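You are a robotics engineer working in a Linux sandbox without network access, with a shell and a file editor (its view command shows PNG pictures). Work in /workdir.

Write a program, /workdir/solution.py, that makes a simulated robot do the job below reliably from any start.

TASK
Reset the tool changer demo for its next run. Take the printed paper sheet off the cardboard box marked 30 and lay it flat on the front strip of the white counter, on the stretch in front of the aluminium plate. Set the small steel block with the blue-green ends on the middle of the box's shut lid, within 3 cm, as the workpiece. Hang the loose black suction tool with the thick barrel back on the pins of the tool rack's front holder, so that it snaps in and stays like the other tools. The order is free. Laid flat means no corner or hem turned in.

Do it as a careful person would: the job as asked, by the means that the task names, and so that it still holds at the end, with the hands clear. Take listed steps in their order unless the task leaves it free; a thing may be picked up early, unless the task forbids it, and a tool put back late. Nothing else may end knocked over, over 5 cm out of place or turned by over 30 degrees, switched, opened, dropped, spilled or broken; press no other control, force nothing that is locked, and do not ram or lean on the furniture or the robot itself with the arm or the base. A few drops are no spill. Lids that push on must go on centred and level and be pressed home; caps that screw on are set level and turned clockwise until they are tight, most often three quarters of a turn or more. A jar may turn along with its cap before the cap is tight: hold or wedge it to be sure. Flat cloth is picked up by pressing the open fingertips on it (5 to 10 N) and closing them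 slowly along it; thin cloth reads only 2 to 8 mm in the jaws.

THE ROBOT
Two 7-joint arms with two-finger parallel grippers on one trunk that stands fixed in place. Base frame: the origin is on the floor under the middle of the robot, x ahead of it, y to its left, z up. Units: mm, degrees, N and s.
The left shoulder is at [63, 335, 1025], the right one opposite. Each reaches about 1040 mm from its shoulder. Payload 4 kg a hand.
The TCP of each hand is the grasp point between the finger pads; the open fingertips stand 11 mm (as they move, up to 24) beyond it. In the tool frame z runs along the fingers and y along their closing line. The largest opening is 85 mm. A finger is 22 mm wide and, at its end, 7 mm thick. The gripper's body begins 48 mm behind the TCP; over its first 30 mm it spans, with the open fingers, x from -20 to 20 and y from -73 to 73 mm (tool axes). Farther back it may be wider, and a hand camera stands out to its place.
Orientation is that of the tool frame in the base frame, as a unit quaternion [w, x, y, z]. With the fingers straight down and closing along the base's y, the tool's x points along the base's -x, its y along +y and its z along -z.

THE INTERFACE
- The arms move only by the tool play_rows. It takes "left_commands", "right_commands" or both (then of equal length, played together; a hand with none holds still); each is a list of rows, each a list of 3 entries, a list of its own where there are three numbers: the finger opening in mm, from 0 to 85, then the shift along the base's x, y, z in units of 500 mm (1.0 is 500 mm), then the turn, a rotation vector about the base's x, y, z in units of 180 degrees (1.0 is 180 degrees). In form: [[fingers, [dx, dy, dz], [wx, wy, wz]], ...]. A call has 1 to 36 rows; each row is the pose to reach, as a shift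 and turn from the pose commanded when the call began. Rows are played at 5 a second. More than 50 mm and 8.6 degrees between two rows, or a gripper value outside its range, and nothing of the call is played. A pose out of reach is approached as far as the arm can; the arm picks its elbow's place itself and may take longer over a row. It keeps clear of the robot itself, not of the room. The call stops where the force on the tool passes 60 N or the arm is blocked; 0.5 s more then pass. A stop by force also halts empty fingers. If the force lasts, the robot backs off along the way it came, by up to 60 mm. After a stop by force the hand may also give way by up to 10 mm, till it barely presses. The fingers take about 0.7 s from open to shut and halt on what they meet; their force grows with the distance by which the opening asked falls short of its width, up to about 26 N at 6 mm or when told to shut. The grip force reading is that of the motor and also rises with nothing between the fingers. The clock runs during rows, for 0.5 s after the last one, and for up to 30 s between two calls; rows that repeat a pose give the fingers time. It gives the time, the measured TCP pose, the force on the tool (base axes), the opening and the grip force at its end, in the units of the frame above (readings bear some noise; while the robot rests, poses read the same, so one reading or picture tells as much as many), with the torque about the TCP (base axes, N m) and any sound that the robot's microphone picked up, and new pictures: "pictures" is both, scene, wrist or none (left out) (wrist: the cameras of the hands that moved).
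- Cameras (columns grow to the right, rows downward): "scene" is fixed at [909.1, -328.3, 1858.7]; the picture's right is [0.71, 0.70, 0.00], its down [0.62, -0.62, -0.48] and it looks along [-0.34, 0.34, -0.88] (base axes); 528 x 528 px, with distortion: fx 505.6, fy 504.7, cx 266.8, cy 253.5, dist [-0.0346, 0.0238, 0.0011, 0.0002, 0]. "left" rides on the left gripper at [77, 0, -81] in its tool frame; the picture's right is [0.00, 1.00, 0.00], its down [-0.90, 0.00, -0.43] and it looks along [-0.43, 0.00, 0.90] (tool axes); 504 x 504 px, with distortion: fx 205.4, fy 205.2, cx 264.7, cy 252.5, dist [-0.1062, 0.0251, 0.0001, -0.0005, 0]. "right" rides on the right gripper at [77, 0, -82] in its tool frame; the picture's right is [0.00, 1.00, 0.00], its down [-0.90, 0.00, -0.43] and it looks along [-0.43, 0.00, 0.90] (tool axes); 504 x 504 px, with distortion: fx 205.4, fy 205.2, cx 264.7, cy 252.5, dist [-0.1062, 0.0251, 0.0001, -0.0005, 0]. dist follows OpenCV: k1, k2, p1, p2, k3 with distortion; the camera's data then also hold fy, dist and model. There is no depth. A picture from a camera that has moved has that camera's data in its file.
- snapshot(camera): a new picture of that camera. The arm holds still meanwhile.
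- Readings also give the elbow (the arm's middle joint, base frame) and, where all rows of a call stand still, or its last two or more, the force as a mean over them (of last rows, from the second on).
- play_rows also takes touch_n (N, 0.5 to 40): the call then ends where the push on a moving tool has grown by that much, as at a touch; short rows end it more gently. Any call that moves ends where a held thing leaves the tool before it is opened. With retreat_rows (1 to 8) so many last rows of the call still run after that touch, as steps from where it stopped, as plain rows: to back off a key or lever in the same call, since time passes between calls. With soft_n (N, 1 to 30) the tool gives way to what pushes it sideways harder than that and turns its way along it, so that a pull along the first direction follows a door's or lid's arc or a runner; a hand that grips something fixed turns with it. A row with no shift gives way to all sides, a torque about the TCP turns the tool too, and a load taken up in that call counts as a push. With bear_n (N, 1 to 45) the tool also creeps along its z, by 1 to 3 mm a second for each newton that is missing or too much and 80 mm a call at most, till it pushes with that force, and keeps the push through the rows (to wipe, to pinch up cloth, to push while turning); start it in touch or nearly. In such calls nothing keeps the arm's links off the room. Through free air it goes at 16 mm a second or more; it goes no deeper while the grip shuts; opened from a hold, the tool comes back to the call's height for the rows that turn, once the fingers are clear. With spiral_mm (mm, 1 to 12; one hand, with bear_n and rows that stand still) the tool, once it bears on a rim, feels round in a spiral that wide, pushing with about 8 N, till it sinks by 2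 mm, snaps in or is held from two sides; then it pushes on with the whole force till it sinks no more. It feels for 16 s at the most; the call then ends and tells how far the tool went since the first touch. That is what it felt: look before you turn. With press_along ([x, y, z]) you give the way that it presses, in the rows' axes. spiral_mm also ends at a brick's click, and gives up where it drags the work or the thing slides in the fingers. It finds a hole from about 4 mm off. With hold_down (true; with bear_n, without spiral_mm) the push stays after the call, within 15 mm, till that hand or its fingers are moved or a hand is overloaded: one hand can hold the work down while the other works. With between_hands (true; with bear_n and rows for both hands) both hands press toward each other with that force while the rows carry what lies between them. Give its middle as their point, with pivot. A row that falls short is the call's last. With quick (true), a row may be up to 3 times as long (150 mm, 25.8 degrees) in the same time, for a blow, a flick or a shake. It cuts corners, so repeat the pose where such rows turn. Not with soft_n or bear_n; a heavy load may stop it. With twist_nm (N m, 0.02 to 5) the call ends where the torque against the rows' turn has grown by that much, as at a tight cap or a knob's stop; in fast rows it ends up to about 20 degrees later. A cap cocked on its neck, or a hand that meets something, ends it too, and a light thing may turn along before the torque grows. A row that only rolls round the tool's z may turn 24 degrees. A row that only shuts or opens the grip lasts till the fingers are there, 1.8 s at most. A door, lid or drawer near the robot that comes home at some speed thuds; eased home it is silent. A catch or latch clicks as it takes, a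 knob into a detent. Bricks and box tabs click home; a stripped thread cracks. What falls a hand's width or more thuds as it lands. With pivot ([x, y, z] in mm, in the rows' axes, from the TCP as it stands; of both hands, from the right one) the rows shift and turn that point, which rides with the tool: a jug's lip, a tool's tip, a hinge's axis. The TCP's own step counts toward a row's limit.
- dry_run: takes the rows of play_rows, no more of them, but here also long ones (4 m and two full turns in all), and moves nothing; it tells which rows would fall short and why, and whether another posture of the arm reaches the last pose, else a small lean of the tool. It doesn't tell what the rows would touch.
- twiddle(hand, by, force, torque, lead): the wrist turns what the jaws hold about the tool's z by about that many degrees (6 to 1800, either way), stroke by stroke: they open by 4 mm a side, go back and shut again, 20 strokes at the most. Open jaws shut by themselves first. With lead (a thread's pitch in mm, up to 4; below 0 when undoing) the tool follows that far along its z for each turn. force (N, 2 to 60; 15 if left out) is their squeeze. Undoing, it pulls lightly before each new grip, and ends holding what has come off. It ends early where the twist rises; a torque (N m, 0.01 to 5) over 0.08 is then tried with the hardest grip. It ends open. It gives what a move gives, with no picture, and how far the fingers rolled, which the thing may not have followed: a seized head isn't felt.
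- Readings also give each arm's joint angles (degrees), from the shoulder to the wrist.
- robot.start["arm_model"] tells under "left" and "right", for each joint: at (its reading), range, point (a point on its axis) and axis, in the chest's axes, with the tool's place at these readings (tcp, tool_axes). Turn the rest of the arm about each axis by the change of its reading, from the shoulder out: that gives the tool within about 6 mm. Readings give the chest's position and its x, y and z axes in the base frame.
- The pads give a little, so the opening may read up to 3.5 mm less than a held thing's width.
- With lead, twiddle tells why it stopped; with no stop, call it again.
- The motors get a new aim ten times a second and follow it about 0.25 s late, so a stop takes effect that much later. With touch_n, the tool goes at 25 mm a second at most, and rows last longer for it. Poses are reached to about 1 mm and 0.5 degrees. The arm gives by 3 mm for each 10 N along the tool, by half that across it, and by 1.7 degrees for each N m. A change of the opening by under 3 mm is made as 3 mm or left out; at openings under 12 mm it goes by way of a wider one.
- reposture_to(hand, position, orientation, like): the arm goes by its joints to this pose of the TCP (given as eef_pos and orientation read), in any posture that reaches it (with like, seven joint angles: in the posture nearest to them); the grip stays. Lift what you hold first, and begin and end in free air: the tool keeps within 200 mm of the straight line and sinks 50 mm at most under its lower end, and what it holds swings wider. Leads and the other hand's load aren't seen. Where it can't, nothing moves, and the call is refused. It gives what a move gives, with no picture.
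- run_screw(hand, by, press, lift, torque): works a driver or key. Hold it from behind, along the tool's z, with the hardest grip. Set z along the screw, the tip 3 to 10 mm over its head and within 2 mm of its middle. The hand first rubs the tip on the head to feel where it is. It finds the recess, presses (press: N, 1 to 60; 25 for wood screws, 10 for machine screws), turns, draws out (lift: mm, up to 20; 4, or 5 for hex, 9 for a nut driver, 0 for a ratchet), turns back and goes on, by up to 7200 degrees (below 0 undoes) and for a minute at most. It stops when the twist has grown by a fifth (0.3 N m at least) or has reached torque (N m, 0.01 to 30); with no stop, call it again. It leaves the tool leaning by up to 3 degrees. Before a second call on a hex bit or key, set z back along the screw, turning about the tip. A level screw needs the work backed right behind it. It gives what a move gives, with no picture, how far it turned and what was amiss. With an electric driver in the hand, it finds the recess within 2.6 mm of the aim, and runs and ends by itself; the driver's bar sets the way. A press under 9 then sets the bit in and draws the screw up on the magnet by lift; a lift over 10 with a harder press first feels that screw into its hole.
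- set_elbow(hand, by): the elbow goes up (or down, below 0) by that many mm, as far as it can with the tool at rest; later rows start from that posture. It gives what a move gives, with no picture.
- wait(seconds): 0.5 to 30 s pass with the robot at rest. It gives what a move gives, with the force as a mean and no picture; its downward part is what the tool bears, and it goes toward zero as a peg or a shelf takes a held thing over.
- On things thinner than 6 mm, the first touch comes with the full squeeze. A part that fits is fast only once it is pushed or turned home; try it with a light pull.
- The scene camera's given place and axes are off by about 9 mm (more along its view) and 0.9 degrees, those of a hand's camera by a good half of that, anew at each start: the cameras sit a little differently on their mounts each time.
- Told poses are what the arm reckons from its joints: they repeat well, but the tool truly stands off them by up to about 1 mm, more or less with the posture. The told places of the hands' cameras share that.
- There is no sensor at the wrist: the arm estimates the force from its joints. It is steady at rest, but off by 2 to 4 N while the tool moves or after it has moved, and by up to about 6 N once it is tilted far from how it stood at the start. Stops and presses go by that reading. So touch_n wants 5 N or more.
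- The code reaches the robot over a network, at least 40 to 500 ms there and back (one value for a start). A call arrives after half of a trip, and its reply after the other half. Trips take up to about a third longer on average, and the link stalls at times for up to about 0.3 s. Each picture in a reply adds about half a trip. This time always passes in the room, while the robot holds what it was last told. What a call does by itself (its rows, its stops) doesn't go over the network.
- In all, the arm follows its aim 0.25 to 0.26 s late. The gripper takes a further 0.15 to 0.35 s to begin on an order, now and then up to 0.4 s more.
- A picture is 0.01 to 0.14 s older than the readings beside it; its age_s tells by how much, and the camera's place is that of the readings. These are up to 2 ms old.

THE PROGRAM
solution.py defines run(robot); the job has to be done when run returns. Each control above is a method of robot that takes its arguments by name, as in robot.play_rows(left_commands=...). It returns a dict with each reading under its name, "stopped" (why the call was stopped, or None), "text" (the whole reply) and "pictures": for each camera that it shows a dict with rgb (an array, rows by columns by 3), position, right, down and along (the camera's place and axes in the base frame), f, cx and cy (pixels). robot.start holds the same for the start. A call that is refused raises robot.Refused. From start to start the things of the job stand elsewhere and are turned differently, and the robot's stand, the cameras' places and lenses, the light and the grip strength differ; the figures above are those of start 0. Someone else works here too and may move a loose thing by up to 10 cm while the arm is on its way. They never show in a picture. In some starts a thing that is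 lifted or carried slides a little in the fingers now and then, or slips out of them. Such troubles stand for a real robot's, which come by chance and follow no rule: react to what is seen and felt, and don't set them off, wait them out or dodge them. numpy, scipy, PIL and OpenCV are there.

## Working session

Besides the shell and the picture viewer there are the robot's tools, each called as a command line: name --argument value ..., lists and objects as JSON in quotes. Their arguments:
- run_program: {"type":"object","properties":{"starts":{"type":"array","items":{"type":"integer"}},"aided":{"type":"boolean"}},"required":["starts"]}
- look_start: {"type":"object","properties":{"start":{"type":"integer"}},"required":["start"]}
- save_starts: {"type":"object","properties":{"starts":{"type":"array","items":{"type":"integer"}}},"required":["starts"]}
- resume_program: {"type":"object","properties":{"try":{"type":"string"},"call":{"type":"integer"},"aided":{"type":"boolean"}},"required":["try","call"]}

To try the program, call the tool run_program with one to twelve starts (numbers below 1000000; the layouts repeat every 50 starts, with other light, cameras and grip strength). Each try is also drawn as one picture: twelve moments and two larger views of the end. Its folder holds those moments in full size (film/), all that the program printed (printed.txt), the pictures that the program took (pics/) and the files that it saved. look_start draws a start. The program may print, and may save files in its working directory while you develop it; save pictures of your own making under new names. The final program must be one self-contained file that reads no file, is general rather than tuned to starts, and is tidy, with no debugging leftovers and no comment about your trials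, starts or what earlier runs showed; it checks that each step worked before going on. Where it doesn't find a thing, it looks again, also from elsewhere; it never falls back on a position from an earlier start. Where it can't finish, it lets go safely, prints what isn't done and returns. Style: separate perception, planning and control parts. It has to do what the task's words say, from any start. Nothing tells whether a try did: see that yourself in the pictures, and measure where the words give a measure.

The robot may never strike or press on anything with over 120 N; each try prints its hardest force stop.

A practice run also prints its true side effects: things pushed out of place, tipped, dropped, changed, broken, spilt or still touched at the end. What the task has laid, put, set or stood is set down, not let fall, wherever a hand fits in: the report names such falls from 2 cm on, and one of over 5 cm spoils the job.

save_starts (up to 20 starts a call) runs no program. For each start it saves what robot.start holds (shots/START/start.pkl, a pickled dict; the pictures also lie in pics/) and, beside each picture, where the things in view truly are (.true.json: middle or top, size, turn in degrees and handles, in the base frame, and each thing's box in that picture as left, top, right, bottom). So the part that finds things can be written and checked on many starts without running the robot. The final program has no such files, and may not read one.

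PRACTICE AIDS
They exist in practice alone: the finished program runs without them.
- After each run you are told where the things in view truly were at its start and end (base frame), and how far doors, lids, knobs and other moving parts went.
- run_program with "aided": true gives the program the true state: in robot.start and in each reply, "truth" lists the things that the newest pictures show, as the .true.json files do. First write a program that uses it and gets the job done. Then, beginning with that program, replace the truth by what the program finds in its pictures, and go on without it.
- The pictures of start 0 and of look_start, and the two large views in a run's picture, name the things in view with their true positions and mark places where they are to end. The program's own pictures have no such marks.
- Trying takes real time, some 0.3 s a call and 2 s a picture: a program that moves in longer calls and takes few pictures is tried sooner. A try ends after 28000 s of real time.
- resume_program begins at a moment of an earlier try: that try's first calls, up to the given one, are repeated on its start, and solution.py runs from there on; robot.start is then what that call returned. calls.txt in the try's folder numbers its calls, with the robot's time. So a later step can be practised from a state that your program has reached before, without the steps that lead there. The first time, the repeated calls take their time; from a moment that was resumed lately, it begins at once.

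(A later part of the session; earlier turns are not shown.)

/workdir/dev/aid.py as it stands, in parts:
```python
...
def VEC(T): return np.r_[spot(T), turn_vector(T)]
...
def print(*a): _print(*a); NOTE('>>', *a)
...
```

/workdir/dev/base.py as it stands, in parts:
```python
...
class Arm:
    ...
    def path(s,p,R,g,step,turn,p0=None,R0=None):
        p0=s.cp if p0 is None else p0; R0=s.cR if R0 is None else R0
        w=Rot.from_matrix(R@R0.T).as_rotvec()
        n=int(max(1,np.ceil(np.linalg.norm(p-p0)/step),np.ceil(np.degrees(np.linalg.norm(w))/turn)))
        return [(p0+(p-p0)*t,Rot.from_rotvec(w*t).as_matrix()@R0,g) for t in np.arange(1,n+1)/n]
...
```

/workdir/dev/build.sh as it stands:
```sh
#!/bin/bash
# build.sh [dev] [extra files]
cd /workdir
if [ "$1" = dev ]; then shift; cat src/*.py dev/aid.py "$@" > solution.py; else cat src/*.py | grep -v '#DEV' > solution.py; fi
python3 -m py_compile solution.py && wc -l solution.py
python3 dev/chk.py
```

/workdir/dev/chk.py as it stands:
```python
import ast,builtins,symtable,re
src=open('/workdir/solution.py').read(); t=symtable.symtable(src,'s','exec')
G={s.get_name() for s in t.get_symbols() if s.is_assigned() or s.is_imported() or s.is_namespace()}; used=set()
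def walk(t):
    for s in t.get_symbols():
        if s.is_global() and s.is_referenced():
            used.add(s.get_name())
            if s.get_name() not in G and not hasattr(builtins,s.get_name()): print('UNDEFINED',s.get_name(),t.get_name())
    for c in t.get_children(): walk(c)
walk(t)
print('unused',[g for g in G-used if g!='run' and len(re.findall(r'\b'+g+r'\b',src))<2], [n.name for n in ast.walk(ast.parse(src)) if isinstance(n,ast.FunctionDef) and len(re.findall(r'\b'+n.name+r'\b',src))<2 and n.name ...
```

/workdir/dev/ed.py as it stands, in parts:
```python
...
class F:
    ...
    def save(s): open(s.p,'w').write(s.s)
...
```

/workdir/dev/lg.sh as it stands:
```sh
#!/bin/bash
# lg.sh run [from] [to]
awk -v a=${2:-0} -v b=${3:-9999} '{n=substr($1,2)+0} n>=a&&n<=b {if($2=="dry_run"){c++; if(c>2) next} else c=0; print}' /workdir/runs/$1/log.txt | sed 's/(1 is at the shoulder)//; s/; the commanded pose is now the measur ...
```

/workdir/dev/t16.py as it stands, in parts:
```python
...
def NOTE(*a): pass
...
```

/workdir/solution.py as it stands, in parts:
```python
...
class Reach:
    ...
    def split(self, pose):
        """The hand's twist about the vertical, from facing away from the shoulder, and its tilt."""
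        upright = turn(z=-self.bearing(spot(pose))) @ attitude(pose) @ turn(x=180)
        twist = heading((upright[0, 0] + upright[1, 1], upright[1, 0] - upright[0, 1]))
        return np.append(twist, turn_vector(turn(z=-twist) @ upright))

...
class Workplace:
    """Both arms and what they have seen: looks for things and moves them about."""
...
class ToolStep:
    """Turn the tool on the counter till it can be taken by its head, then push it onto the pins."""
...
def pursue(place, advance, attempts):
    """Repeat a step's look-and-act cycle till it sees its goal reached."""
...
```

run_program --starts '[3035,3024,3012,3033,3047,3044,3000,3003,3007,3009,3014,3016]'

```text
start 3035: the program ran to its end; ended at 451 s after 213 calls; force stops 0; side effects: none; picture: runs/039_start3035/film.png
truly, at the start (base frame, mm): printed paper sheet middle [745.0, 95.0, 918.0], its own corners [[691.0, 177.0, 918.0], [692.0, 13.0, 920.0], [799.0, 13.0, 918.0], [798.0, 178.0, 919.0]], 100% lying open; counter front strip top [505.0, 120.0, 850.0], turned -90.0 degrees; small sample block middle [518.0, -168.0, 859.0], turned 161.0 degrees; box top top [746.0, 95.0, 918.0], turned -90.0 degrees; front tool holder middle [773.0, -90.0, 1028.0], turned 87.0 degrees
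truly, at the end (base frame, mm): printed paper sheet middle [514.0, 52.0, 850.0], its own corners [[460.0, 134.0, 850.0], [462.0, -31.0, 852.0], [569.0, -30.0, 850.0], [567.0, 135.0, 851.0]], 100% lying open; counter front strip top [505.0, 120.0, 850.0], turned -90.0 degrees; small sample block middle [746.0, 95.0, 927.0], turned -179.0 degrees; box top top [745.0, 95.0, 918.0], turned -90.0 degrees; front tool holder middle [773.0, -90.0, 1028.0], turned 87.0 degrees; grey laptop network plug middle [695.0, -477.0, 862.0], turned 1.0 degrees; demo flyer middle [485.0, -680.0, 850.0], its own corners [[400.0, -777.0, 850.0], [547.0, -792.0, 850.0], [569.0, -583.0, 850.0], [422.0, -568.0, 850.0]], 100% lying open; grey laptop ctrl key middle [722.0, -512.0, 873.0], slid to -0.0 (shut 0.0, open 2.0)
truly, parts that move: white cardboard box lid turns from 0 (shut) to 165 (open) degrees: -0 at the start, -0 to -0 on the way, -0 at the end; grey laptop ctrl key slides from 0 (shut) to 2 (open) mm: -0 at the start, -0 to -0 on the way, -0 at the end; dark laptop right key slides from 0 (shut) to 2 (open) mm: -0 at the start, -0 to -0 on the way, -0 at the end; dark laptop down key slides from 0 (shut) to 2 (open) mm: -0 at the start, -0 to -0 on the way, -0 at the end; dark laptop end key slides from 0 (shut) to 2 (open) mm: -0 at the start, -0 to -0 on the way, -0 at the end; dark laptop up key slides from 0 (shut) to 2 (open) mm: -0 at the start, -0 to -0 on the way, -0 at the end; dark laptop left key slides from 0 (shut) to 2 (open) mm: -0 at the start, -0 to -0 on the way, -0 at the end; dark laptop pgdn key slides from 0 (shut) to 2 (open) mm: -0 at the start, -0 to -0 on the way, -0 at the end
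Done: the sheet is laid flat on the counter's front strip
Done: the block is set on the middle of the box's lid
Done: the suction tool is snapped onto the rack's front holder

start 3024: the program ran to its end; ended at 412 s after 208 calls; force stops 0; side effects: none; picture: runs/039_start3024/film.png
truly, at the start (base frame, mm): printed paper sheet middle [845.0, 95.0, 918.0], its own corners [[791.0, 177.0, 918.0], [792.0, 13.0, 920.0], [899.0, 13.0, 918.0], [898.0, 178.0, 919.0]], 100% lying open; counter front strip top [605.0, 120.0, 850.0], turned -90.0 degrees; small sample block middle [598.0, -361.0, 859.0], turned 117.0 degrees; box top top [846.0, 95.0, 918.0], turned -90.0 degrees; front tool holder middle [873.0, -90.0, 1028.0], turned 87.0 degrees
truly, at the end (base frame, mm): printed paper sheet middle [617.0, 49.0, 850.0], its own corners [[564.0, 132.0, 850.0], [563.0, -33.0, 852.0], [670.0, -34.0, 850.0], [671.0, 131.0, 851.0]], 100% lying open; counter front strip top [605.0, 120.0, 850.0], turned -90.0 degrees; small sample block middle [846.0, 95.0, 927.0], turned 179.0 degrees; box top top [845.0, 95.0, 918.0], turned -90.0 degrees; front tool holder middle [873.0, -90.0, 1028.0], turned 87.0 degrees
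truly, parts that move: white cardboard box lid turns from 0 (shut) to 165 (open) degrees: -0 at the start, -0 to -0 on the way, -0 at the end; grey laptop ctrl key slides from 0 (shut) to 2 (open) mm: -0 at the start, -0 to -0 on the way, -0 at the end; grey laptop caps key slides from 0 (shut) to 2 (open) mm: -0 at the start, -0 to -0 on the way, -0 at the end; dark laptop right key slides from 0 (shut) to 2 (open) mm: -0 at the start, -0 to -0 on the way, -0 at the end; dark laptop down key slides from 0 (shut) to 2 (open) mm: -0 at the start, -0 to -0 on the way, -0 at the end; dark laptop up key slides from 0 (shut) to 2 (open) mm: -0 at the start, -0 to -0 on the way, -0 at the end; dark laptop end key slides from 0 (shut) to 2 (open) mm: -0 at the start, -0 to -0 on the way, -0 at the end; dark laptop left key slides from 0 (shut) to 2 (open) mm: -0 at the start, -0 to -0 on the way, -0 at the end
Done: the sheet is laid flat on the counter's front strip
Done: the block is set on the middle of the box's lid
Done: the suction tool is snapped onto the rack's front holder

start 3012: the program ran to its end; ended at 350 s after 221 calls; force stops 0; side effects: none; picture: runs/039_start3012/film.png
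truly, at the start (base frame, mm): printed paper sheet middle [795.0, 145.0, 918.0], its own corners [[741.0, 227.0, 918.0], [742.0, 63.0, 920.0], [849.0, 63.0, 918.0], [848.0, 228.0, 919.0]], 100% lying open; counter front strip top [555.0, 170.0, 850.0], turned -90.0 degrees; small sample block middle [442.0, -285.0, 859.0], turned -167.0 degrees; box top top [796.0, 145.0, 918.0], turned -90.0 degrees; front tool holder middle [823.0, -40.0, 1028.0], turned 87.0 degrees
truly, at the end (base frame, mm): printed paper sheet middle [567.0, 100.0, 850.0], its own corners [[514.0, 183.0, 850.0], [513.0, 18.0, 852.0], [620.0, 18.0, 850.0], [621.0, 183.0, 851.0]], 100% lying open; counter front strip top [555.0, 170.0, 850.0], turned -90.0 degrees; small sample block middle [797.0, 144.0, 927.0], turned -89.0 degrees; box top top [795.0, 145.0, 918.0], turned -90.0 degrees; front tool holder middle [823.0, -40.0, 1028.0], turned 87.0 degrees; demo flyer middle [535.0, -630.0, 850.0], its own corners [[450.0, -727.0, 850.0], [597.0, -742.0, 850.0], [619.0, -533.0, 850.0], [472.0, -518.0, 850.0]], 100% lying open
truly, parts that move: white cardboard box lid turns from 0 (shut) to 165 (open) degrees: -0 at the start, -0 to -0 on the way, -0 at the end; grey laptop ctrl key slides from 0 (shut) to 2 (open) mm: -0 at the start, -0 to -0 on the way, -0 at the end; dark laptop right key slides from 0 (shut) to 2 (open) mm: -0 at the start, -0 to -0 on the way, -0 at the end; dark laptop end key slides from 0 (shut) to 2 (open) mm: -0 at the start, -0 to -0 on the way, -0 at the end; dark laptop pgdn key slides from 0 (shut) to 2 (open) mm: -0 at the start, -0 to -0 on the way, -0 at the end; dark laptop down key slides from 0 (shut) to 2 (open) mm: -0 at the start, -0 to -0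 on the way, -0 at the end; dark laptop up key slides from 0 (shut) to 2 (open) mm: -0 at the start, -0 to -0 on the way, -0 at the end; dark laptop left key slides from 0 (shut) to 2 (open) mm: -0 at the start, -0 to -0 on the way, -0 at the end
Done: the sheet is laid flat on the counter's front strip
Done: the block is set on the middle of the box's lid
Done: the suction tool is snapped onto the rack's front holder

start 3033: the program ran to its end; ended at 523 s after 248 calls; force stops 0; side effects: none; picture: runs/039_start3033/film.png
truly, at the start (base frame, mm): printed paper sheet middle [845.0, 145.0, 918.0], its own corners [[791.0, 227.0, 918.0], [792.0, 63.0, 920.0], [899.0, 63.0, 918.0], [898.0, 228.0, 919.0]], 100% lying open; counter front strip top [605.0, 170.0, 850.0], turned -90.0 degrees; small sample block middle [638.0, -223.0, 859.0], turned -69.0 degrees; box top top [846.0, 145.0, 918.0], turned -90.0 degrees; front tool holder middle [873.0, -40.0, 1028.0], turned 87.0 degrees
truly, at the end (base frame, mm): printed paper sheet middle [618.0, 101.0, 850.0], its own corners [[566.0, 185.0, 850.0], [563.0, 20.0, 852.0], [670.0, 18.0, 850.0], [673.0, 183.0, 851.0]], 100% lying open; counter front strip top [605.0, 170.0, 850.0], turned -90.0 degrees; small sample block middle [847.0, 144.0, 927.0], turned 0.0 degrees; box top top [845.0, 145.0, 918.0], turned -90.0 degrees; front tool holder middle [873.0, -40.0, 1028.0], turned 87.0 degrees; demo flyer middle [585.0, -630.0, 850.0], its own corners [[500.0, -727.0, 850.0], [647.0, -742.0, 850.0], [669.0, -533.0, 850.0], [522.0, -518.0, 850.0]], 100% lying open
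truly, parts that move: white cardboard box lid turns from 0 (shut) to 165 (open) degrees: -0 at the start, -0 to -0 on the way, -0 at the end; grey laptop ctrl key slides from 0 (shut) to 2 (open) mm: -0 at the start, -0 to -0 on the way, -0 at the end; grey laptop shift key slides from 0 (shut) to 2 (open) mm: -0 at the start, -0 to -0 on the way, -0 at the end; grey laptop caps key slides from 0 (shut) to 2 (open) mm: -0 at the start, -0 to -0 on the way, -0 at the end; dark laptop right key slides from 0 (shut) to 2 (open) mm: -0 at the start, -0 to -0 on the way, -0 at the end; dark laptop down key slides from 0 (shut) to 2 (open) mm: -0 at the start, -0 to -0 on the way, -0 at the end; dark laptop end key slides from 0 (shut) to 2 (open) mm: -0 at the start, -0 to -0 on the way, -0 at the end; dark laptop up key slides from 0 (shut) to 2 (open) mm: -0 at the start, -0 to -0 on the way, -0 at the end
Setback: the block is not in the fingers.
Done: the sheet is laid flat on the counter's front strip
Done: the block is set on the middle of the box's lid
Done: the suction tool is snapped onto the rack's front holder

start 3047: the program ran to its end; ended at 357 s after 216 calls; force stops 0; side effects: none; picture: runs/039_start3047/film.png
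truly, at the start (base frame, mm): printed paper sheet middle [795.0, 95.0, 918.0], its own corners [[741.0, 177.0, 918.0], [742.0, 13.0, 920.0], [849.0, 13.0, 918.0], [848.0, 178.0, 919.0]], 100% lying open; counter front strip top [555.0, 120.0, 850.0], turned -90.0 degrees; small sample block middle [570.0, -299.0, 859.0], turned 175.0 degrees; box top top [796.0, 95.0, 918.0], turned -90.0 degrees; front tool holder middle [823.0, -90.0, 1028.0], turned 87.0 degrees
truly, at the end (base frame, mm): printed paper sheet middle [566.0, 50.0, 850.0], its own corners [[512.0, 132.0, 850.0], [513.0, -33.0, 852.0], [620.0, -33.0, 850.0], [619.0, 132.0, 851.0]], 100% lying open; counter front strip top [555.0, 120.0, 850.0], turned -90.0 degrees; small sample block middle [797.0, 95.0, 927.0], turned -178.0 degrees; box top top [795.0, 95.0, 918.0], turned -90.0 degrees; front tool holder middle [823.0, -90.0, 1028.0], turned 87.0 degrees; demo flyer middle [535.0, -680.0, 850.0], its own corners [[450.0, -777.0, 850.0], [597.0, -792.0, 850.0], [619.0, -583.0, 850.0], [472.0, -568.0, 850.0]], 100% lying open
truly, parts that move: white cardboard box lid turns from 0 (shut) to 165 (open) degrees: -0 at the start, -0 to -0 on the way, -0 at the end; grey laptop ctrl key slides from 0 (shut) to 2 (open) mm: -0 at the start, -0 to -0 on the way, -0 at the end; dark laptop right key slides from 0 (shut) to 2 (open) mm: -0 at the start, -0 to -0 on the way, -0 at the end; dark laptop down key slides from 0 (shut) to 2 (open) mm: -0 at the start, -0 to -0 on the way, -0 at the end; dark laptop up key slides from 0 (shut) to 2 (open) mm: -0 at the start, -0 to -0 on the way, -0 at the end; dark laptop end key slides from 0 (shut) to 2 (open) mm: -0 at the start, -0 to -0 on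 the way, -0 at the end; dark laptop left key slides from 0 (shut) to 2 (open) mm: -0 at the start, -0 to -0 on the way, -0 at the end; dark laptop shift key slides from 0 (shut) to 2 (open) mm: -0 at the start, -0 to -0 on the way, -0 at the end
Setback: stopped in row 28 (right hand): the held thing left the tool; the commanded pose is now the measured one.
Done: the sheet is laid flat on the counter's front strip
Done: the block is set on the middle of the box's lid
Done: the suction tool is snapped onto the rack's front holder

start 3044: the program ran to its end; ended at 462 s after 221 calls; force stops 0; side effects: none; picture: runs/039_start3044/film.png
truly, at the start (base frame, mm): printed paper sheet middle [795.0, 45.0, 918.0], its own corners [[741.0, 127.0, 918.0], [742.0, -37.0, 920.0], [849.0, -37.0, 918.0], [848.0, 128.0, 919.0]], 100% lying open; counter front strip top [555.0, 70.0, 850.0], turned -90.0 degrees; small sample block middle [481.0, -440.0, 859.0], turned -59.0 degrees; box top top [796.0, 45.0, 918.0], turned -90.0 degrees; front tool holder middle [823.0, -140.0, 1028.0], turned 87.0 degrees
truly, at the end (base frame, mm): printed paper sheet middle [566.0, 1.0, 850.0], its own corners [[513.0, 83.0, 850.0], [513.0, -82.0, 853.0], [620.0, -82.0, 850.0], [620.0, 83.0, 851.0]], 100% lying open; counter front strip top [555.0, 70.0, 850.0], turned -90.0 degrees; small sample block middle [793.0, 45.0, 927.0], turned -165.0 degrees; box top top [795.0, 45.0, 918.0], turned -90.0 degrees; front tool holder middle [823.0, -140.0, 1028.0], turned 87.0 degrees
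truly, parts that move: white cardboard box lid turns from 0 (shut) to 165 (open) degrees: -0 at the start, -0 to -0 on the way, -0 at the end; grey laptop ctrl key slides from 0 (shut) to 2 (open) mm: -0 at the start, -0 to -0 on the way, -0 at the end; grey laptop caps key slides from 0 (shut) to 2 (open) mm: -0 at the start, -0 to -0 on the way, -0 at the end; dark laptop right key slides from 0 (shut) to 2 (open) mm: -0 at the start, -0 to -0 on the way, -0 at the end; dark laptop down key slides from 0 (shut) to 2 (open) mm: -0 at the start, -0 to -0 on the way, -0 at the end; dark laptop end key slides from 0 (shut) to 2 (open) mm: -0 at the start, -0 to -0 on the way, -0 at the end; dark laptop up key slides from 0 (shut) to 2 (open) mm: -0 at the start, -0 to -0 on the way, -0 at the end; dark laptop left key slides from 0 (shut) to 2 (open) mm: -0 at the start, -0 to -0 on the way, -0 at the end
Done: the sheet is laid flat on the counter's front strip
Done: the block is set on the middle of the box's lid
Done: the suction tool is snapped onto the rack's front holder

start 3000: the program ran to its end; ended at 416 s after 213 calls; force stops 0; side effects: none; picture: runs/039_start3000/film.png
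truly, at the start (base frame, mm): printed paper sheet middle [795.0, 145.0, 918.0], its own corners [[741.0, 227.0, 918.0], [742.0, 63.0, 920.0], [849.0, 63.0, 918.0], [848.0, 228.0, 919.0]], 100% lying open; counter front strip top [555.0, 170.0, 850.0], turned -90.0 degrees; small sample block middle [452.0, 1.0, 859.0], turned -173.0 degrees; box top top [796.0, 145.0, 918.0], turned -90.0 degrees; front tool holder middle [823.0, -40.0, 1028.0], turned 87.0 degrees
truly, at the end (base frame, mm): printed paper sheet middle [566.0, 98.0, 850.0], its own corners [[513.0, 181.0, 850.0], [513.0, 16.0, 853.0], [620.0, 15.0, 850.0], [620.0, 180.0, 851.0]], 100% lying open; counter front strip top [555.0, 170.0, 850.0], turned -90.0 degrees; small sample block middle [796.0, 145.0, 927.0], turned -180.0 degrees; box top top [796.0, 145.0, 918.0], turned -90.0 degrees; front tool holder middle [823.0, -40.0, 1028.0], turned 87.0 degrees; demo flyer middle [535.0, -630.0, 850.0], its own corners [[450.0, -727.0, 850.0], [597.0, -742.0, 850.0], [619.0, -533.0, 850.0], [472.0, -518.0, 850.0]], 100% lying open
truly, parts that move: white cardboard box lid turns from 0 (shut) to 165 (open) degrees: -0 at the start, -0 to -0 on the way, -0 at the end; grey laptop ctrl key slides from 0 (shut) to 2 (open) mm: -0 at the start, -0 to -0 on the way, -0 at the end; grey laptop caps key slides from 0 (shut) to 2 (open) mm: -0 at the start, -0 to -0 on the way, -0 at the end; dark laptop right key slides from 0 (shut) to 2 (open) mm: -0 at the start, -0 to -0 on the way, -0 at the end; dark laptop down key slides from 0 (shut) to 2 (open) mm: -0 at the start, -0 to -0 on the way, -0 at the end; dark laptop end key slides from 0 (shut) to 2 (open) mm: -0 at the start, -0 to -0 on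 the way, -0 at the end; dark laptop up key slides from 0 (shut) to 2 (open) mm: -0 at the start, -0 to -0 on the way, -0 at the end; dark laptop left key slides from 0 (shut) to 2 (open) mm: -0 at the start, -0 to -0 on the way, -0 at the end
Setback: the block is no longer where it was.
Done: the sheet is laid flat on the counter's front strip
Done: the block is set on the middle of the box's lid
Done: the suction tool is snapped onto the rack's front holder

start 3003: the program ran to its end; ended at 429 s after 305 calls; force stops 0; side effects: none; picture: runs/039_start3003/film.png
truly, at the start (base frame, mm): printed paper sheet middle [795.0, 95.0, 918.0], its own corners [[741.0, 177.0, 918.0], [742.0, 13.0, 920.0], [849.0, 13.0, 918.0], [848.0, 178.0, 919.0]], 100% lying open; counter front strip top [555.0, 120.0, 850.0], turned -90.0 degrees; small sample block middle [471.0, -351.0, 859.0], turned -14.0 degrees; box top top [796.0, 95.0, 918.0], turned -90.0 degrees; front tool holder middle [823.0, -90.0, 1028.0], turned 87.0 degrees
truly, at the end (base frame, mm): printed paper sheet middle [568.0, 50.0, 850.0], its own corners [[515.0, 133.0, 850.0], [513.0, -32.0, 852.0], [620.0, -34.0, 850.0], [622.0, 131.0, 851.0]], 100% lying open; counter front strip top [555.0, 120.0, 850.0], turned -90.0 degrees; small sample block middle [795.0, 97.0, 927.0], turned 0.0 degrees; box top top [795.0, 95.0, 918.0], turned -90.0 degrees; front tool holder middle [823.0, -90.0, 1028.0], turned 87.0 degrees; demo flyer middle [535.0, -680.0, 850.0], its own corners [[450.0, -777.0, 850.0], [597.0, -792.0, 850.0], [619.0, -583.0, 850.0], [472.0, -568.0, 850.0]], 100% lying open
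truly, parts that move: white cardboard box lid turns from 0 (shut) to 165 (open) degrees: -0 at the start, -0 to -0 on the way, -0 at the end; grey laptop ctrl key slides from 0 (shut) to 2 (open) mm: -0 at the start, -0 to -0 on the way, -0 at the end; grey laptop caps key slides from 0 (shut) to 2 (open) mm: -0 at the start, -0 to -0 on the way, -0 at the end; dark laptop right key slides from 0 (shut) to 2 (open) mm: -0 at the start, -0 to -0 on the way, -0 at the end; dark laptop down key slides from 0 (shut) to 2 (open) mm: -0 at the start, -0 to -0 on the way, -0 at the end; dark laptop up key slides from 0 (shut) to 2 (open) mm: -0 at the start, -0 to -0 on the way, -0 at the end; dark laptop end key slides from 0 (shut) to 2 (open) mm: -0 at the start, -0 to -0 on the way, -0 at the end; dark laptop left key slides from 0 (shut) to 2 (open) mm: -0 at the start, -0 to -0 on the way, -0 at the end
Setback: no free way for the left hand.
Setback: stopped in row 7 (left hand): the held thing left the tool; the commanded pose is now the measured one.
Done: the sheet is laid flat on the counter's front strip
Done: the block is set on the middle of the box's lid
Done: the suction tool is snapped onto the rack's front holder

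start 3007: the program ran to its end; ended at 412 s after 247 calls; force stops 0; side effects: none; picture: runs/039_start3007/film.png
truly, at the start (base frame, mm): printed paper sheet middle [745.0, 95.0, 918.0], its own corners [[691.0, 177.0, 918.0], [692.0, 13.0, 920.0], [799.0, 13.0, 918.0], [798.0, 178.0, 919.0]], 100% lying open; counter front strip top [505.0, 120.0, 850.0], turned -90.0 degrees; small sample block middle [562.0, -26.0, 859.0], turned 125.0 degrees; box top top [746.0, 95.0, 918.0], turned -90.0 degrees; front tool holder middle [773.0, -90.0, 1028.0], turned 87.0 degrees
truly, at the end (base frame, mm): printed paper sheet middle [517.0, 51.0, 851.0], its own corners [[464.0, 133.0, 851.0], [463.0, -31.0, 854.0], [570.0, -32.0, 850.0], [571.0, 133.0, 851.0]], 100% lying open; counter front strip top [505.0, 120.0, 850.0], turned -90.0 degrees; small sample block middle [746.0, 96.0, 927.0], turned 0.0 degrees; box top top [746.0, 95.0, 918.0], turned -90.0 degrees; front tool holder middle [773.0, -90.0, 1028.0], turned 87.0 degrees; grey laptop network plug middle [695.0, -477.0, 862.0], turned 1.0 degrees; demo flyer middle [485.0, -680.0, 850.0], its own corners [[400.0, -777.0, 850.0], [547.0, -792.0, 850.0], [569.0, -583.0, 850.0], [422.0, -568.0, 850.0]], 100% lying open; grey laptop ctrl key middle [722.0, -512.0, 873.0], slid to -0.0 (shut 0.0, open 2.0)
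truly, parts that move: white cardboard box lid turns from 0 (shut) to 165 (open) degrees: -0 at the start, -0 to 0.2 on the way, -0 at the end; grey laptop ctrl key slides from 0 (shut) to 2 (open) mm: -0 at the start, -0 to -0 on the way, -0 at the end; grey laptop caps key slides from 0 (shut) to 2 (open) mm: -0 at the start, -0 to -0 on the way, -0 at the end; grey laptop grave key slides from 0 (shut) to 2 (open) mm: -0 at the start, -0 to -0 on the way, -0 at the end; dark laptop right key slides from 0 (shut) to 2 (open) mm: -0 at the start, -0 to -0 on the way, -0 at the end; dark laptop down key slides from 0 (shut) to 2 (open) mm: -0 at the start, -0 to -0 on the way, -0 at the end; dark laptop end key slides from 0 (shut) to 2 (open) mm: -0 at the start, -0 to -0 on the way, -0 at the end; dark laptop up key slides from 0 (shut) to 2 (open) mm: -0 at the start, -0 to -0 on the way, -0 at the end
Setback: the block is no longer where it was.
Done: the sheet is laid flat on the counter's front strip
Done: the block is set on the middle of the box's lid
Done: the suction tool is snapped onto the rack's front holder

start 3009: the program ran to its end; ended at 372 s after 210 calls; force stops 0; side effects: none; picture: runs/039_start3009/film.png
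truly, at the start (base frame, mm): printed paper sheet middle [795.0, 95.0, 918.0], its own corners [[741.0, 177.0, 918.0], [742.0, 13.0, 920.0], [849.0, 13.0, 918.0], [848.0, 178.0, 919.0]], 100% lying open; counter front strip top [555.0, 120.0, 850.0], turned -90.0 degrees; small sample block middle [790.0, -220.0, 859.0], turned -90.0 degrees; box top top [796.0, 95.0, 918.0], turned -90.0 degrees; front tool holder middle [823.0, -90.0, 1028.0], turned 87.0 degrees
truly, at the end (base frame, mm): printed paper sheet middle [567.0, 50.0, 850.0], its own corners [[513.0, 132.0, 851.0], [514.0, -33.0, 853.0], [621.0, -32.0, 850.0], [620.0, 133.0, 851.0]], 100% lying open; counter front strip top [555.0, 120.0, 850.0], turned -90.0 degrees; small sample block middle [795.0, 95.0, 927.0], turned -90.0 degrees; box top top [795.0, 95.0, 918.0], turned -90.0 degrees; front tool holder middle [823.0, -90.0, 1028.0], turned 87.0 degrees; demo flyer middle [535.0, -680.0, 850.0], its own corners [[450.0, -777.0, 850.0], [597.0, -792.0, 850.0], [619.0, -583.0, 850.0], [472.0, -568.0, 850.0]], 100% lying open
truly, parts that move: white cardboard box lid turns from 0 (shut) to 165 (open) degrees: -0 at the start, -0 to -0 on the way, -0 at the end; grey laptop ctrl key slides from 0 (shut) to 2 (open) mm: -0 at the start, -0 to -0 on the way, -0 at the end; grey laptop caps key slides from 0 (shut) to 2 (open) mm: -0 at the start, -0 to -0 on the way, -0 at the end; dark laptop right key slides from 0 (shut) to 2 (open) mm: -0 at the start, -0 to -0 on the way, -0 at the end; dark laptop down key slides from 0 (shut) to 2 (open) mm: -0 at the start, -0 to -0 on the way, -0 at the end; dark laptop end key slides from 0 (shut) to 2 (open) mm: -0 at the start, -0 to -0 on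 the way, -0 at the end; dark laptop up key slides from 0 (shut) to 2 (open) mm: -0 at the start, -0 to -0 on the way, -0 at the end; dark laptop left key slides from 0 (shut) to 2 (open) mm: -0 at the start, -0 to -0 on the way, -0 at the end
Done: the sheet is laid flat on the counter's front strip
Done: the block is set on the middle of the box's lid
Done: the suction tool is snapped onto the rack's front holder

start 3014: the program ran to its end; ended at 3492 s after 1785 calls; force stops 0; side effects: none; picture: runs/039_start3014/film.png
truly, at the start (base frame, mm): printed paper sheet middle [745.0, 95.0, 918.0], its own corners [[691.0, 178.0, 918.0], [692.0, 13.0, 920.0], [799.0, 13.0, 918.0], [798.0, 178.0, 919.0]], 100% lying open; counter front strip top [505.0, 120.0, 850.0], turned -90.0 degrees; small sample block middle [624.0, 41.0, 859.0], turned 168.0 degrees; box top top [746.0, 95.0, 918.0], turned -90.0 degrees; front tool holder middle [773.0, -90.0, 1028.0], turned 87.0 degrees
truly, at the end (base frame, mm): printed paper sheet middle [517.0, 47.0, 850.0], its own corners [[463.0, 129.0, 850.0], [463.0, -36.0, 852.0], [570.0, -36.0, 850.0], [570.0, 129.0, 851.0]], 100% lying open; counter front strip top [505.0, 120.0, 850.0], turned -90.0 degrees; small sample block middle [747.0, 95.0, 927.0], turned -180.0 degrees; box top top [745.0, 95.0, 918.0], turned -90.0 degrees; front tool holder middle [773.0, -90.0, 1028.0], turned 87.0 degrees; grey laptop network plug middle [695.0, -477.0, 862.0], turned 1.0 degrees; demo flyer middle [485.0, -680.0, 850.0], its own corners [[400.0, -777.0, 850.0], [548.0, -792.0, 850.0], [570.0, -583.0, 850.0], [422.0, -568.0, 850.0]], 100% lying open; grey laptop ctrl key middle [722.0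, -512.0, 873.0], slid to -0.0 (shut 0.0, open 2.0)
truly, parts that move: white cardboard box lid turns from 0 (shut) to 165 (open) degrees: -0 at the start, -0 to -0 on the way, -0 at the end; grey laptop ctrl key slides from 0 (shut) to 2 (open) mm: -0 at the start, -0 to -0 on the way, -0 at the end; grey laptop caps key slides from 0 (shut) to 2 (open) mm: -0 at the start, -0 to -0 on the way, -0 at the end; dark laptop right key slides from 0 (shut) to 2 (open) mm: -0 at the start, -0 to -0 on the way, -0 at the end; dark laptop down key slides from 0 (shut) to 2 (open) mm: -0 at the start, -0 to -0 on the way, -0 at the end; dark laptop up key slides from 0 (shut) to 2 (open) mm: -0 at the start, -0 to -0 on the way, -0 at the end; dark laptop end key slides from 0 (shut) to 2 (open) mm: -0 at the start, -0 to -0 on the way, -0 at the end; dark laptop left key slides from 0 (shut) to 2 (open) mm: -0 at the start, -0 to -0 on the way, -0 at the end
Setback: stopped in row 10 (left hand): the held thing left the tool; the commanded pose is now the measured one.
Setback: the block is not in the fingers.
Setback: stopped in row 21 (left hand): the held thing left the tool; the commanded pose is now the measured one.
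Setback: the pins did not find the tool's holes.
Setback: the tool did not go onto the pins.
Setback: the tool did not go onto the pins.
Setback: the tool did not go onto the pins.
Setback: the tool did not go onto the pins.
Setback: the tool did not go onto the pins.
Setback: the tool did not go onto the pins.
Setback: the tool did not go onto the pins.
Setback: the tool did not go onto the pins.
Setback: the tool did not go onto the pins.
Setback: the tool did not go onto the pins.
Setback: the tool did not go onto the pins.
Setback: the tool did not go onto the pins.
Setback: the tool did not go onto the pins.
Setback: the tool did not go onto the pins.
Setback: the tool did not go onto the pins.
Setback: the tool did not go onto the pins.
Setback: the pins did not find the tool's holes.
Setback: the tool did not go onto the pins.
Setback: the pins did not find the tool's holes.
Setback: the tool did not go onto the pins.
Setback: the tool did not go onto the pins.
Setback: the tool did not go onto the pins.
Setback: the tool did not go onto the pins.
Done: the sheet is laid flat on the counter's front strip
Done: the block is set on the middle of the box's lid
Not done: the suction tool is snapped onto the rack's front holder

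start 3016: the program ran to its end; ended at 410 s after 239 calls; force stops 0; side effects: none; picture: runs/039_start3016/film.png
truly, at the start (base frame, mm): printed paper sheet middle [745.0, 145.0, 918.0], its own corners [[691.0, 227.0, 918.0], [692.0, 63.0, 920.0], [799.0, 63.0, 918.0], [798.0, 228.0, 919.0]], 100% lying open; counter front strip top [505.0, 170.0, 850.0], turned -90.0 degrees; small sample block middle [521.0, -83.0, 859.0], turned -63.0 degrees; box top top [746.0, 145.0, 918.0], turned -90.0 degrees; front tool holder middle [773.0, -40.0, 1028.0], turned 87.0 degrees
truly, at the end (base frame, mm): printed paper sheet middle [517.0, 99.0, 850.0], its own corners [[463.0, 181.0, 850.0], [465.0, 16.0, 853.0], [571.0, 16.0, 850.0], [570.0, 181.0, 851.0]], 100% lying open; counter front strip top [505.0, 170.0, 850.0], turned -90.0 degrees; small sample block middle [745.0, 145.0, 927.0], turned 0.0 degrees; box top top [746.0, 145.0, 918.0], turned -90.0 degrees; front tool holder middle [773.0, -40.0, 1028.0], turned 87.0 degrees; demo flyer middle [485.0, -630.0, 850.0], its own corners [[400.0, -727.0, 850.0], [547.0, -742.0, 850.0], [569.0, -533.0, 850.0], [422.0, -518.0, 850.0]], 100% lying open; grey laptop network plug middle [695.0, -427.0, 862.0], turned 1.0 degrees; grey laptop ctrl key middle [722.0, -462.0, 873.0], slid to -0.0 (shut 0.0, open 2.0); grey laptop fn key middle [722.0, -482.0, 873.0], slid to -0.0 (shut 0.0, open 2.0); grey laptop menu key middle [723.0, -500.0, 873.0], slid to -0.0 (shut 0.0, open 2.0); grey laptop alt key middle [723.0, -518.0, 873.0], slid to -0.0 (shut 0.0, open 2.0); grey laptop shift key middle [740.0, -471.0, 873.0], slid to -0.0 (shut 0.0, open 2.0)
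truly, parts that move: white cardboard box lid turns from 0 (shut) to 165 (open) degrees: -0 at the start, -0 to -0 on the way, -0 at the end; grey laptop ctrl key slides from 0 (shut) to 2 (open) mm: -0 at the start, -0 to -0 on the way, -0 at the end; grey laptop fn key slides from 0 (shut) to 2 (open) mm: -0 at the start, -0 to -0 on the way, -0 at the end; grey laptop menu key slides from 0 (shut) to 2 (open) mm: -0 at the start, -0 to -0 on the way, -0 at the end; grey laptop alt key slides from 0 (shut) to 2 (open) mm: -0 at the start, -0 to -0 on the way, -0 at the end; grey laptop shift key slides from 0 (shut) to 2 (open) mm: -0 at the start, -0 to -0 on the way, -0 at the end; grey laptop caps key slides from 0 (shut) to 2 (open) mm: -0 at the start, -0 to -0 on the way, -0 at the end; dark laptop right key slides from 0 (shut) to 2 (open) mm: -0 at the start, -0 to -0 on the way, -0 at the end
Setback: the block is no longer where it was.
Setback: stopped in row 27 (left hand): the held thing left the tool; the commanded pose is now the measured one.
Done: the sheet is laid flat on the counter's front strip
Done: the block is set on the middle of the box's lid
Done: the suction tool is snapped onto the rack's front holder
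```

```bash
cd /workdir && cp solution.py dev/solution_v039.py && python3 - <<'E'
from PIL import Image, ImageDraw
import glob,os
fs=sorted(glob.glob('runs/039_start3014/pics/*right.png'),key=lambda f:int(os.path.basename(f).split('_')[0]))
print([os.path.basename(f)[:-10] for f in fs[:40]])
fs=fs[2:6]+fs[10:18]
M=Image.new('RGB',(400*4,400*3))
for i,f in enumerate(fs):
    t=Image.open(f).convert('RGB').crop((65,40,465,440))
    ImageDraw.Draw(t).text((5,5),os.path.basename(f),fill=(255,0,0))
    M.paste(t,((i%4)*400,(i//4)*400))
M.save('/tmp/seq.png')
E
cat > dev/toolonly.py <<'E'

def _run(robot):
    place = Workplace(robot)
    pursue(place, place.survey, 3)
    for a in place.arms.values(): NOTE('mount', VEC(inv(np.mean(a.told_mounts, axis=0)) @ a.mount))
    NOTE('RESULT', pursue(place, ToolStep(place).advance, 5))
    pursue(place, place.park_both, 3)
E
dev/build.sh dev dev/toolonly.py
```

```text
['000', '013', '020', '023', '027', '030', '034', '068', '074', '163', '185', '188', '258', '262', '266', '290', '293', '296', '301', '303', '305', '338', '341', '344', '347', '350', '353', '356', '359', '364', '366', '368', '379', '405', '409', '412', '415', '418', '421', '424']
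1528 solution.py
unused [] []
```

View /tmp/seq.png

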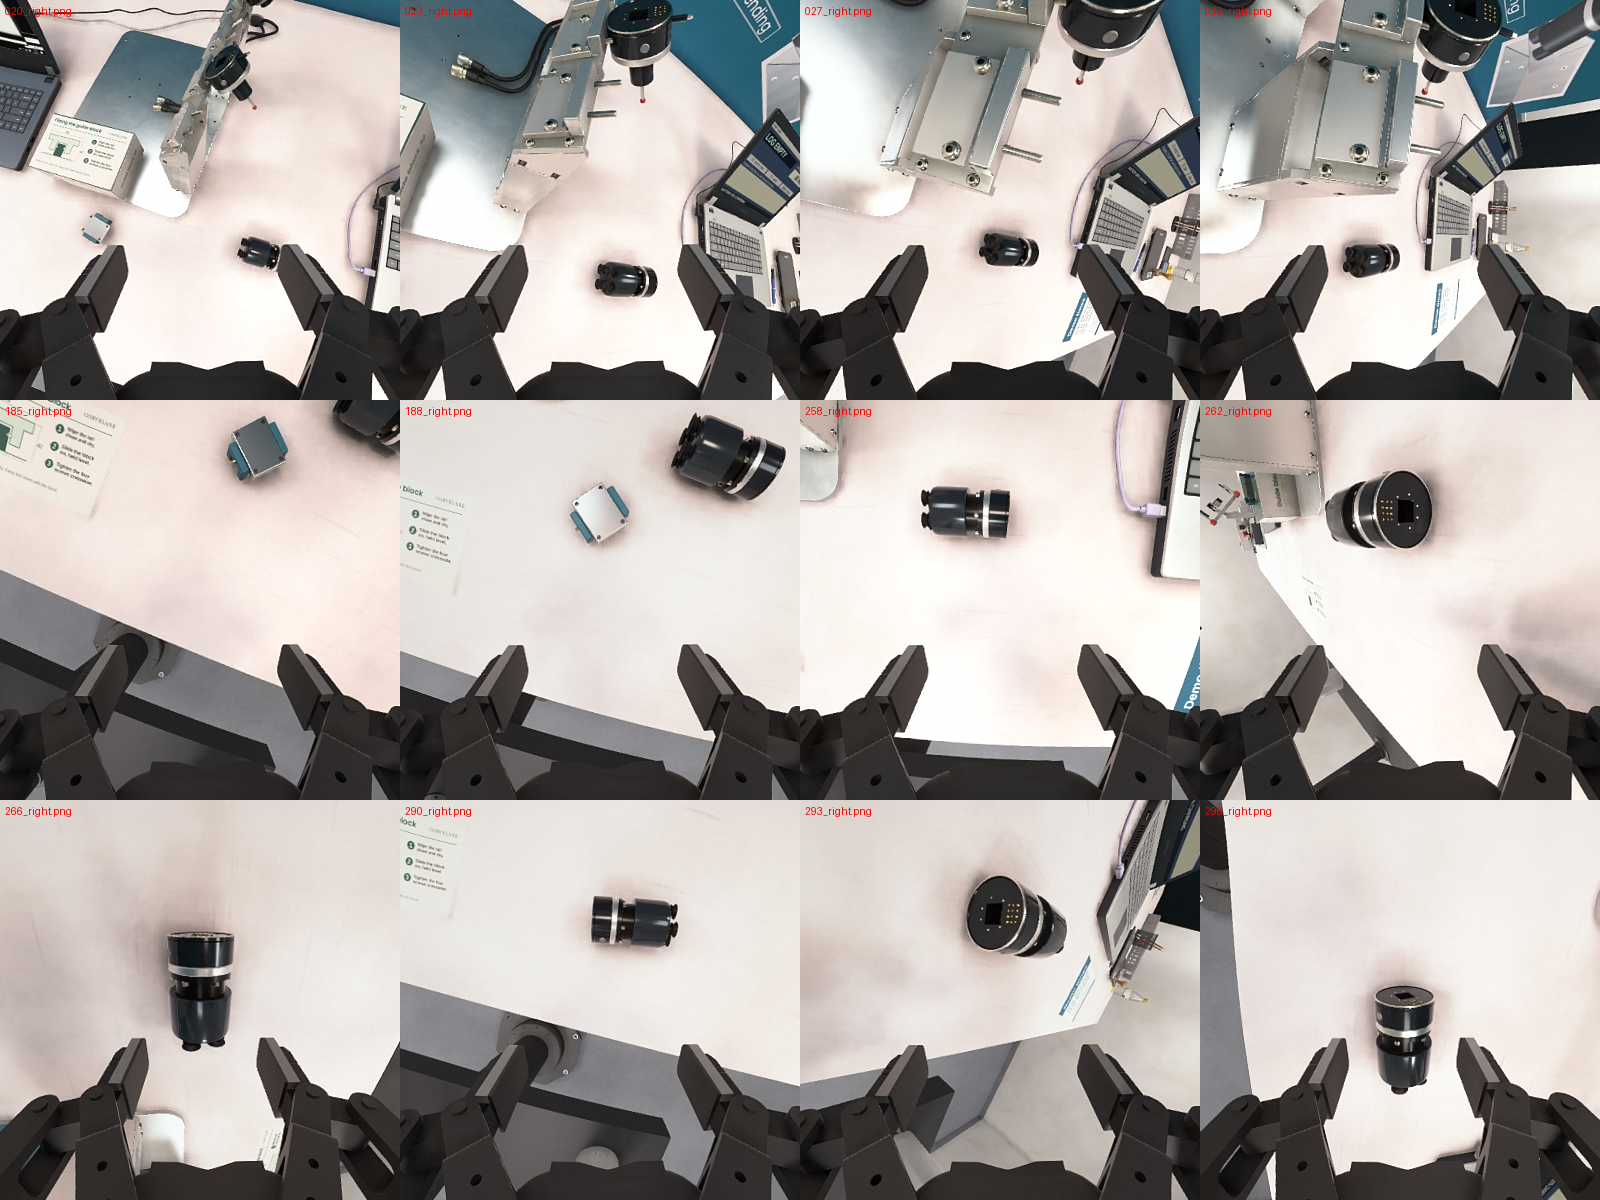

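run_program --starts '[3014]' --aided true

```text
start 3014: the program ran to its end; ended at 585 s after 278 calls; force stops 0; side effects: none; picture: runs/040_start3014/film.png
truly, at the start (base frame, mm): printed paper sheet middle [745.0, 95.0, 918.0], its own corners [[691.0, 178.0, 918.0], [692.0, 13.0, 920.0], [799.0, 13.0, 918.0], [798.0, 178.0, 919.0]], 100% lying open; counter front strip top [505.0, 120.0, 850.0], turned -90.0 degrees; small sample block middle [624.0, 41.0, 859.0], turned 168.0 degrees; box top top [746.0, 95.0, 918.0], turned -90.0 degrees; front tool holder middle [773.0, -90.0, 1028.0], turned 87.0 degrees
truly, at the end (base frame, mm): printed paper sheet middle [745.0, 95.0, 918.0], its own corners [[691.0, 178.0, 918.0], [692.0, 13.0, 920.0], [799.0, 13.0, 918.0], [798.0, 178.0, 919.0]], 100% lying open; counter front strip top [505.0, 120.0, 850.0], turned -90.0 degrees; small sample block middle [624.0, 41.0, 859.0], turned 168.0 degrees; box top top [746.0, 95.0, 918.0], turned -90.0 degrees; front tool holder middle [773.0, -90.0, 1028.0], turned 87.0 degrees; suction tool middle [509.0, -250.0, 874.0], turned 104.0 degrees; grey laptop network plug middle [695.0, -477.0, 862.0], turned 1.0 degrees; demo flyer middle [485.0, -680.0, 850.0], its own corners [[400.0, -777.0, 850.0], [548.0, -792.0, 850.0], [570.0, -583.0, 850.0], [422.0, -568.0, 850.0]], 100% lying open; grey laptop ctrl key middle [722.0, -512.0, 873.0], slid to -0.0 (shut 0.0, open 2.0)
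truly, parts that move: white cardboard box lid turns from 0 (shut) to 165 (open) degrees: -0 at the start, -0 to -0 on the way, -0 at the end; grey laptop ctrl key slides from 0 (shut) to 2 (open) mm: -0 at the start, -0 to -0 on the way, -0 at the end; grey laptop fn key slides from 0 (shut) to 2 (open) mm: -0 at the start, -0 to -0 on the way, -0 at the end; grey laptop shift key slides from 0 (shut) to 2 (open) mm: -0 at the start, -0 to -0 on the way, -0 at the end; grey laptop caps key slides from 0 (shut) to 2 (open) mm: -0 at the start, -0 to -0 on the way, -0 at the end; grey laptop menu key slides from 0 (shut) to 2 (open) mm: -0 at the start, -0 to -0 on the way, -0 at the end; grey laptop tab key slides from 0 (shut) to 2 (open) mm: -0 at the start, -0 to -0 on the way, -0 at the end; grey laptop Z key slides from 0 (shut) to 2 (open) mm: -0 at the start, -0 to -0 on the way, -0 at the end
Setback: the pins did not find the tool's holes.
Setback: the pins did not find the tool's holes.
Setback: the tool did not go onto the pins.
Setback: the pins did not find the tool's holes.
```

```bash
cd /workdir && dev/lg.sh 040_start3014 | grep -v -E "dry_run|there|^\S+ in " | head -50
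```

```text
[10] see rack pic 3 [0.6, -0.01, 0.55, 0.08, 0.55] [ 773.7 -87.6 1028. ] yaw -4.20 err [ 0.7 2.4 -0. ] (87.0, 45)
[10] see tool pic 3 [0.63] [ 669.6 -265.4 874. ] yaw -185.70 roll -0.00 pitch 0.00 err [-0.4 0.6 0. ] (-90.0, 1)
[10] see block pic 3 [0.73] [622.6 40.8 859. ] yaw -12.59 err [-1.4 -0.2 0. ] (168.0, 0)
[10] see sheet pic 3 [0.65] [745.6 96.1 918. ] yaw 0.37 err [0.6 1.1 0. ] 
[10] see box pic 3 [0.65] [745.6 96.1 918. ] yaw 0.37 err [-0.4 1.1 0. ] (-90.0, None)
[15] see rack pic 4 [0.77] [ 762.9 -98.7 1028. ] yaw 4.19 err [-10.1 -8.7 -0. ] (87.0, 45)
[18] see rack pic 5 [0.67] [ 771.6 -90. 1028. ] yaw -3.56 err [-1.4 0. -0. ] (87.0, 45)
[21] see rack pic 6 [0.85] [ 773.9 -91.4 1025.4] yaw -3.46 err [ 0.9 -1.4 -2.6] (87.0, 45)
[24] see rack pic 7 [0.74] [ 773.7 -91.5 1025.5] yaw -3.51 err [ 0.7 -1.5 -2.5] (87.0, 45)
[27] edge 0.91 [369.2 -35.6 850. 0. 0. 0.1]
[27] mount [ 0.1 1.6 -4.7 -0.2 0.5 0.6]
[27] mount [-2.1 4.7 5. 0.2 0.3 0.2]
[30] see tool pic 9 [0.81] [ 669.4 -264.2 874. ] yaw -182.98 roll -0.00 pitch 0.00 err [-0.6 1.8 0. ] (-90.0, 1)
[33] see tool pic 10 [0.73] [ 670. -267.6 878. ] yaw -179.93 roll 0.16 pitch -1.04 err [ 0. -1.6 4. ] (-90.0, 1)
[34] transfer -8.53 right [ -1.5 -52. 8.2 -8. -8. 89.7] [ 500.2 -217.8 874. -0.9 10.1 10.5]
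[39] grip 47.20
[48] down 879.16
[59] see tool pic 12 [0.83] [ 506.2 -252.7 874. ] yaw 11.03 roll -0.00 pitch 0.00 err [-0.8 -0.7 0. ] (100.0, 11)
[62] see tool pic 13 [0.73] [ 506.1 -251.9 874.5] yaw 9.78 roll 11.53 pitch -0.25 err [-0.9 0.1 0.5] (100.0, 11)
[67] grip 46.70
[69] see tool pic 15 [0.68] [ 505.7 -252.6 890.1] yaw 10.09 roll 10.90 pitch 0.07 err [-0.3 -0.6 2.1] (100.0, 11)
[71] see tool pic 16 [0.64] [ 767.9 -173.7 1051.6] yaw -2.98 roll -0.79 pitch 45.17 err [-0.1 -2.7 4.6] (87.0, 45)
[71] ready [-1. -0.9 22.9 0.2 -0.4 0.4]
[73] see tool pic 17 [0.63] [ 769.4 -157.4 1037.9] yaw -3.58 roll -0.16 pitch 44.92 err [-0.6 -3.4 4.9] (87.0, 45)
[73] ready [-0.3 1. 1.4 -0.1 -0.2 -0. ]
[75] see tool pic 18 [0.63] [ 769.4 -157.6 1037.9] yaw -3.96 roll 0.51 pitch 45.34 err [-0.6 -3.6 4.9] (86.0, 45)
[75] ready [-0. 0.8 1.8 0.3 0.2 -0.3]
[77] see tool pic 19 [0.63] [ 769.9 -157.8 1037.4] yaw -2.73 roll -0.64 pitch 45.22 err [-0.1 -3.8 4.4] (88.0, 45)
[77] ready [-0.1 0.4 1.5 0.2 -0.1 0.5]
[78] force 19.68
[78] feel 0 -0.59 1.37 23.17
[79] force 18.94
[79] feel 1.50 -0.56 0.31 22.67
[80] force 17.87
[80] feel 2.50 -0.15 -0.95 21.81
[81] force 18.20
[81] feel 3.50 0.07 -1.71 21.44
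[82] force 17.18
[82] feel 4.50 0.70 -3.03 20.78
[83] force 15.41
[83] feel 5.50 0.70 -3.88 19.79
[84] >> Setback: the pins did not find the tool's holes.
[88] down 890.85
[99] see tool None pic 20 [0.24]
[99] hung False
[102] see rack pic 21 [0.76] [ 762.2 -103.3 1028. ] yaw 6.56 err [-10.8 -13.3 -0. ] (87.0, 45)
[105] see rack pic 22 [0.72] [ 772.6 -90.4 1028. ] yaw -3.64 err [-0.4 -0.4 -0. ] (87.0, 45)
[108] see rack pic 23 [0.78] [ 773.4 -91.1 1027.3] yaw -3.55 err [ 0.4 -1.1 -0.7] (87.0, 45)
[111] see rack pic 24 [0.68] [ 773.3 -91.2 1027.1] yaw -3.65 err [ 0.3 -1.2 -0.9] (87.0, 45)
[114] see tool pic 25 [0.84] [ 507.2 -249.9 874. ] yaw 12.73 roll -0.00 pitch 0.00 err [-0.8 -0.9 0. ] (103.0, 11)
```

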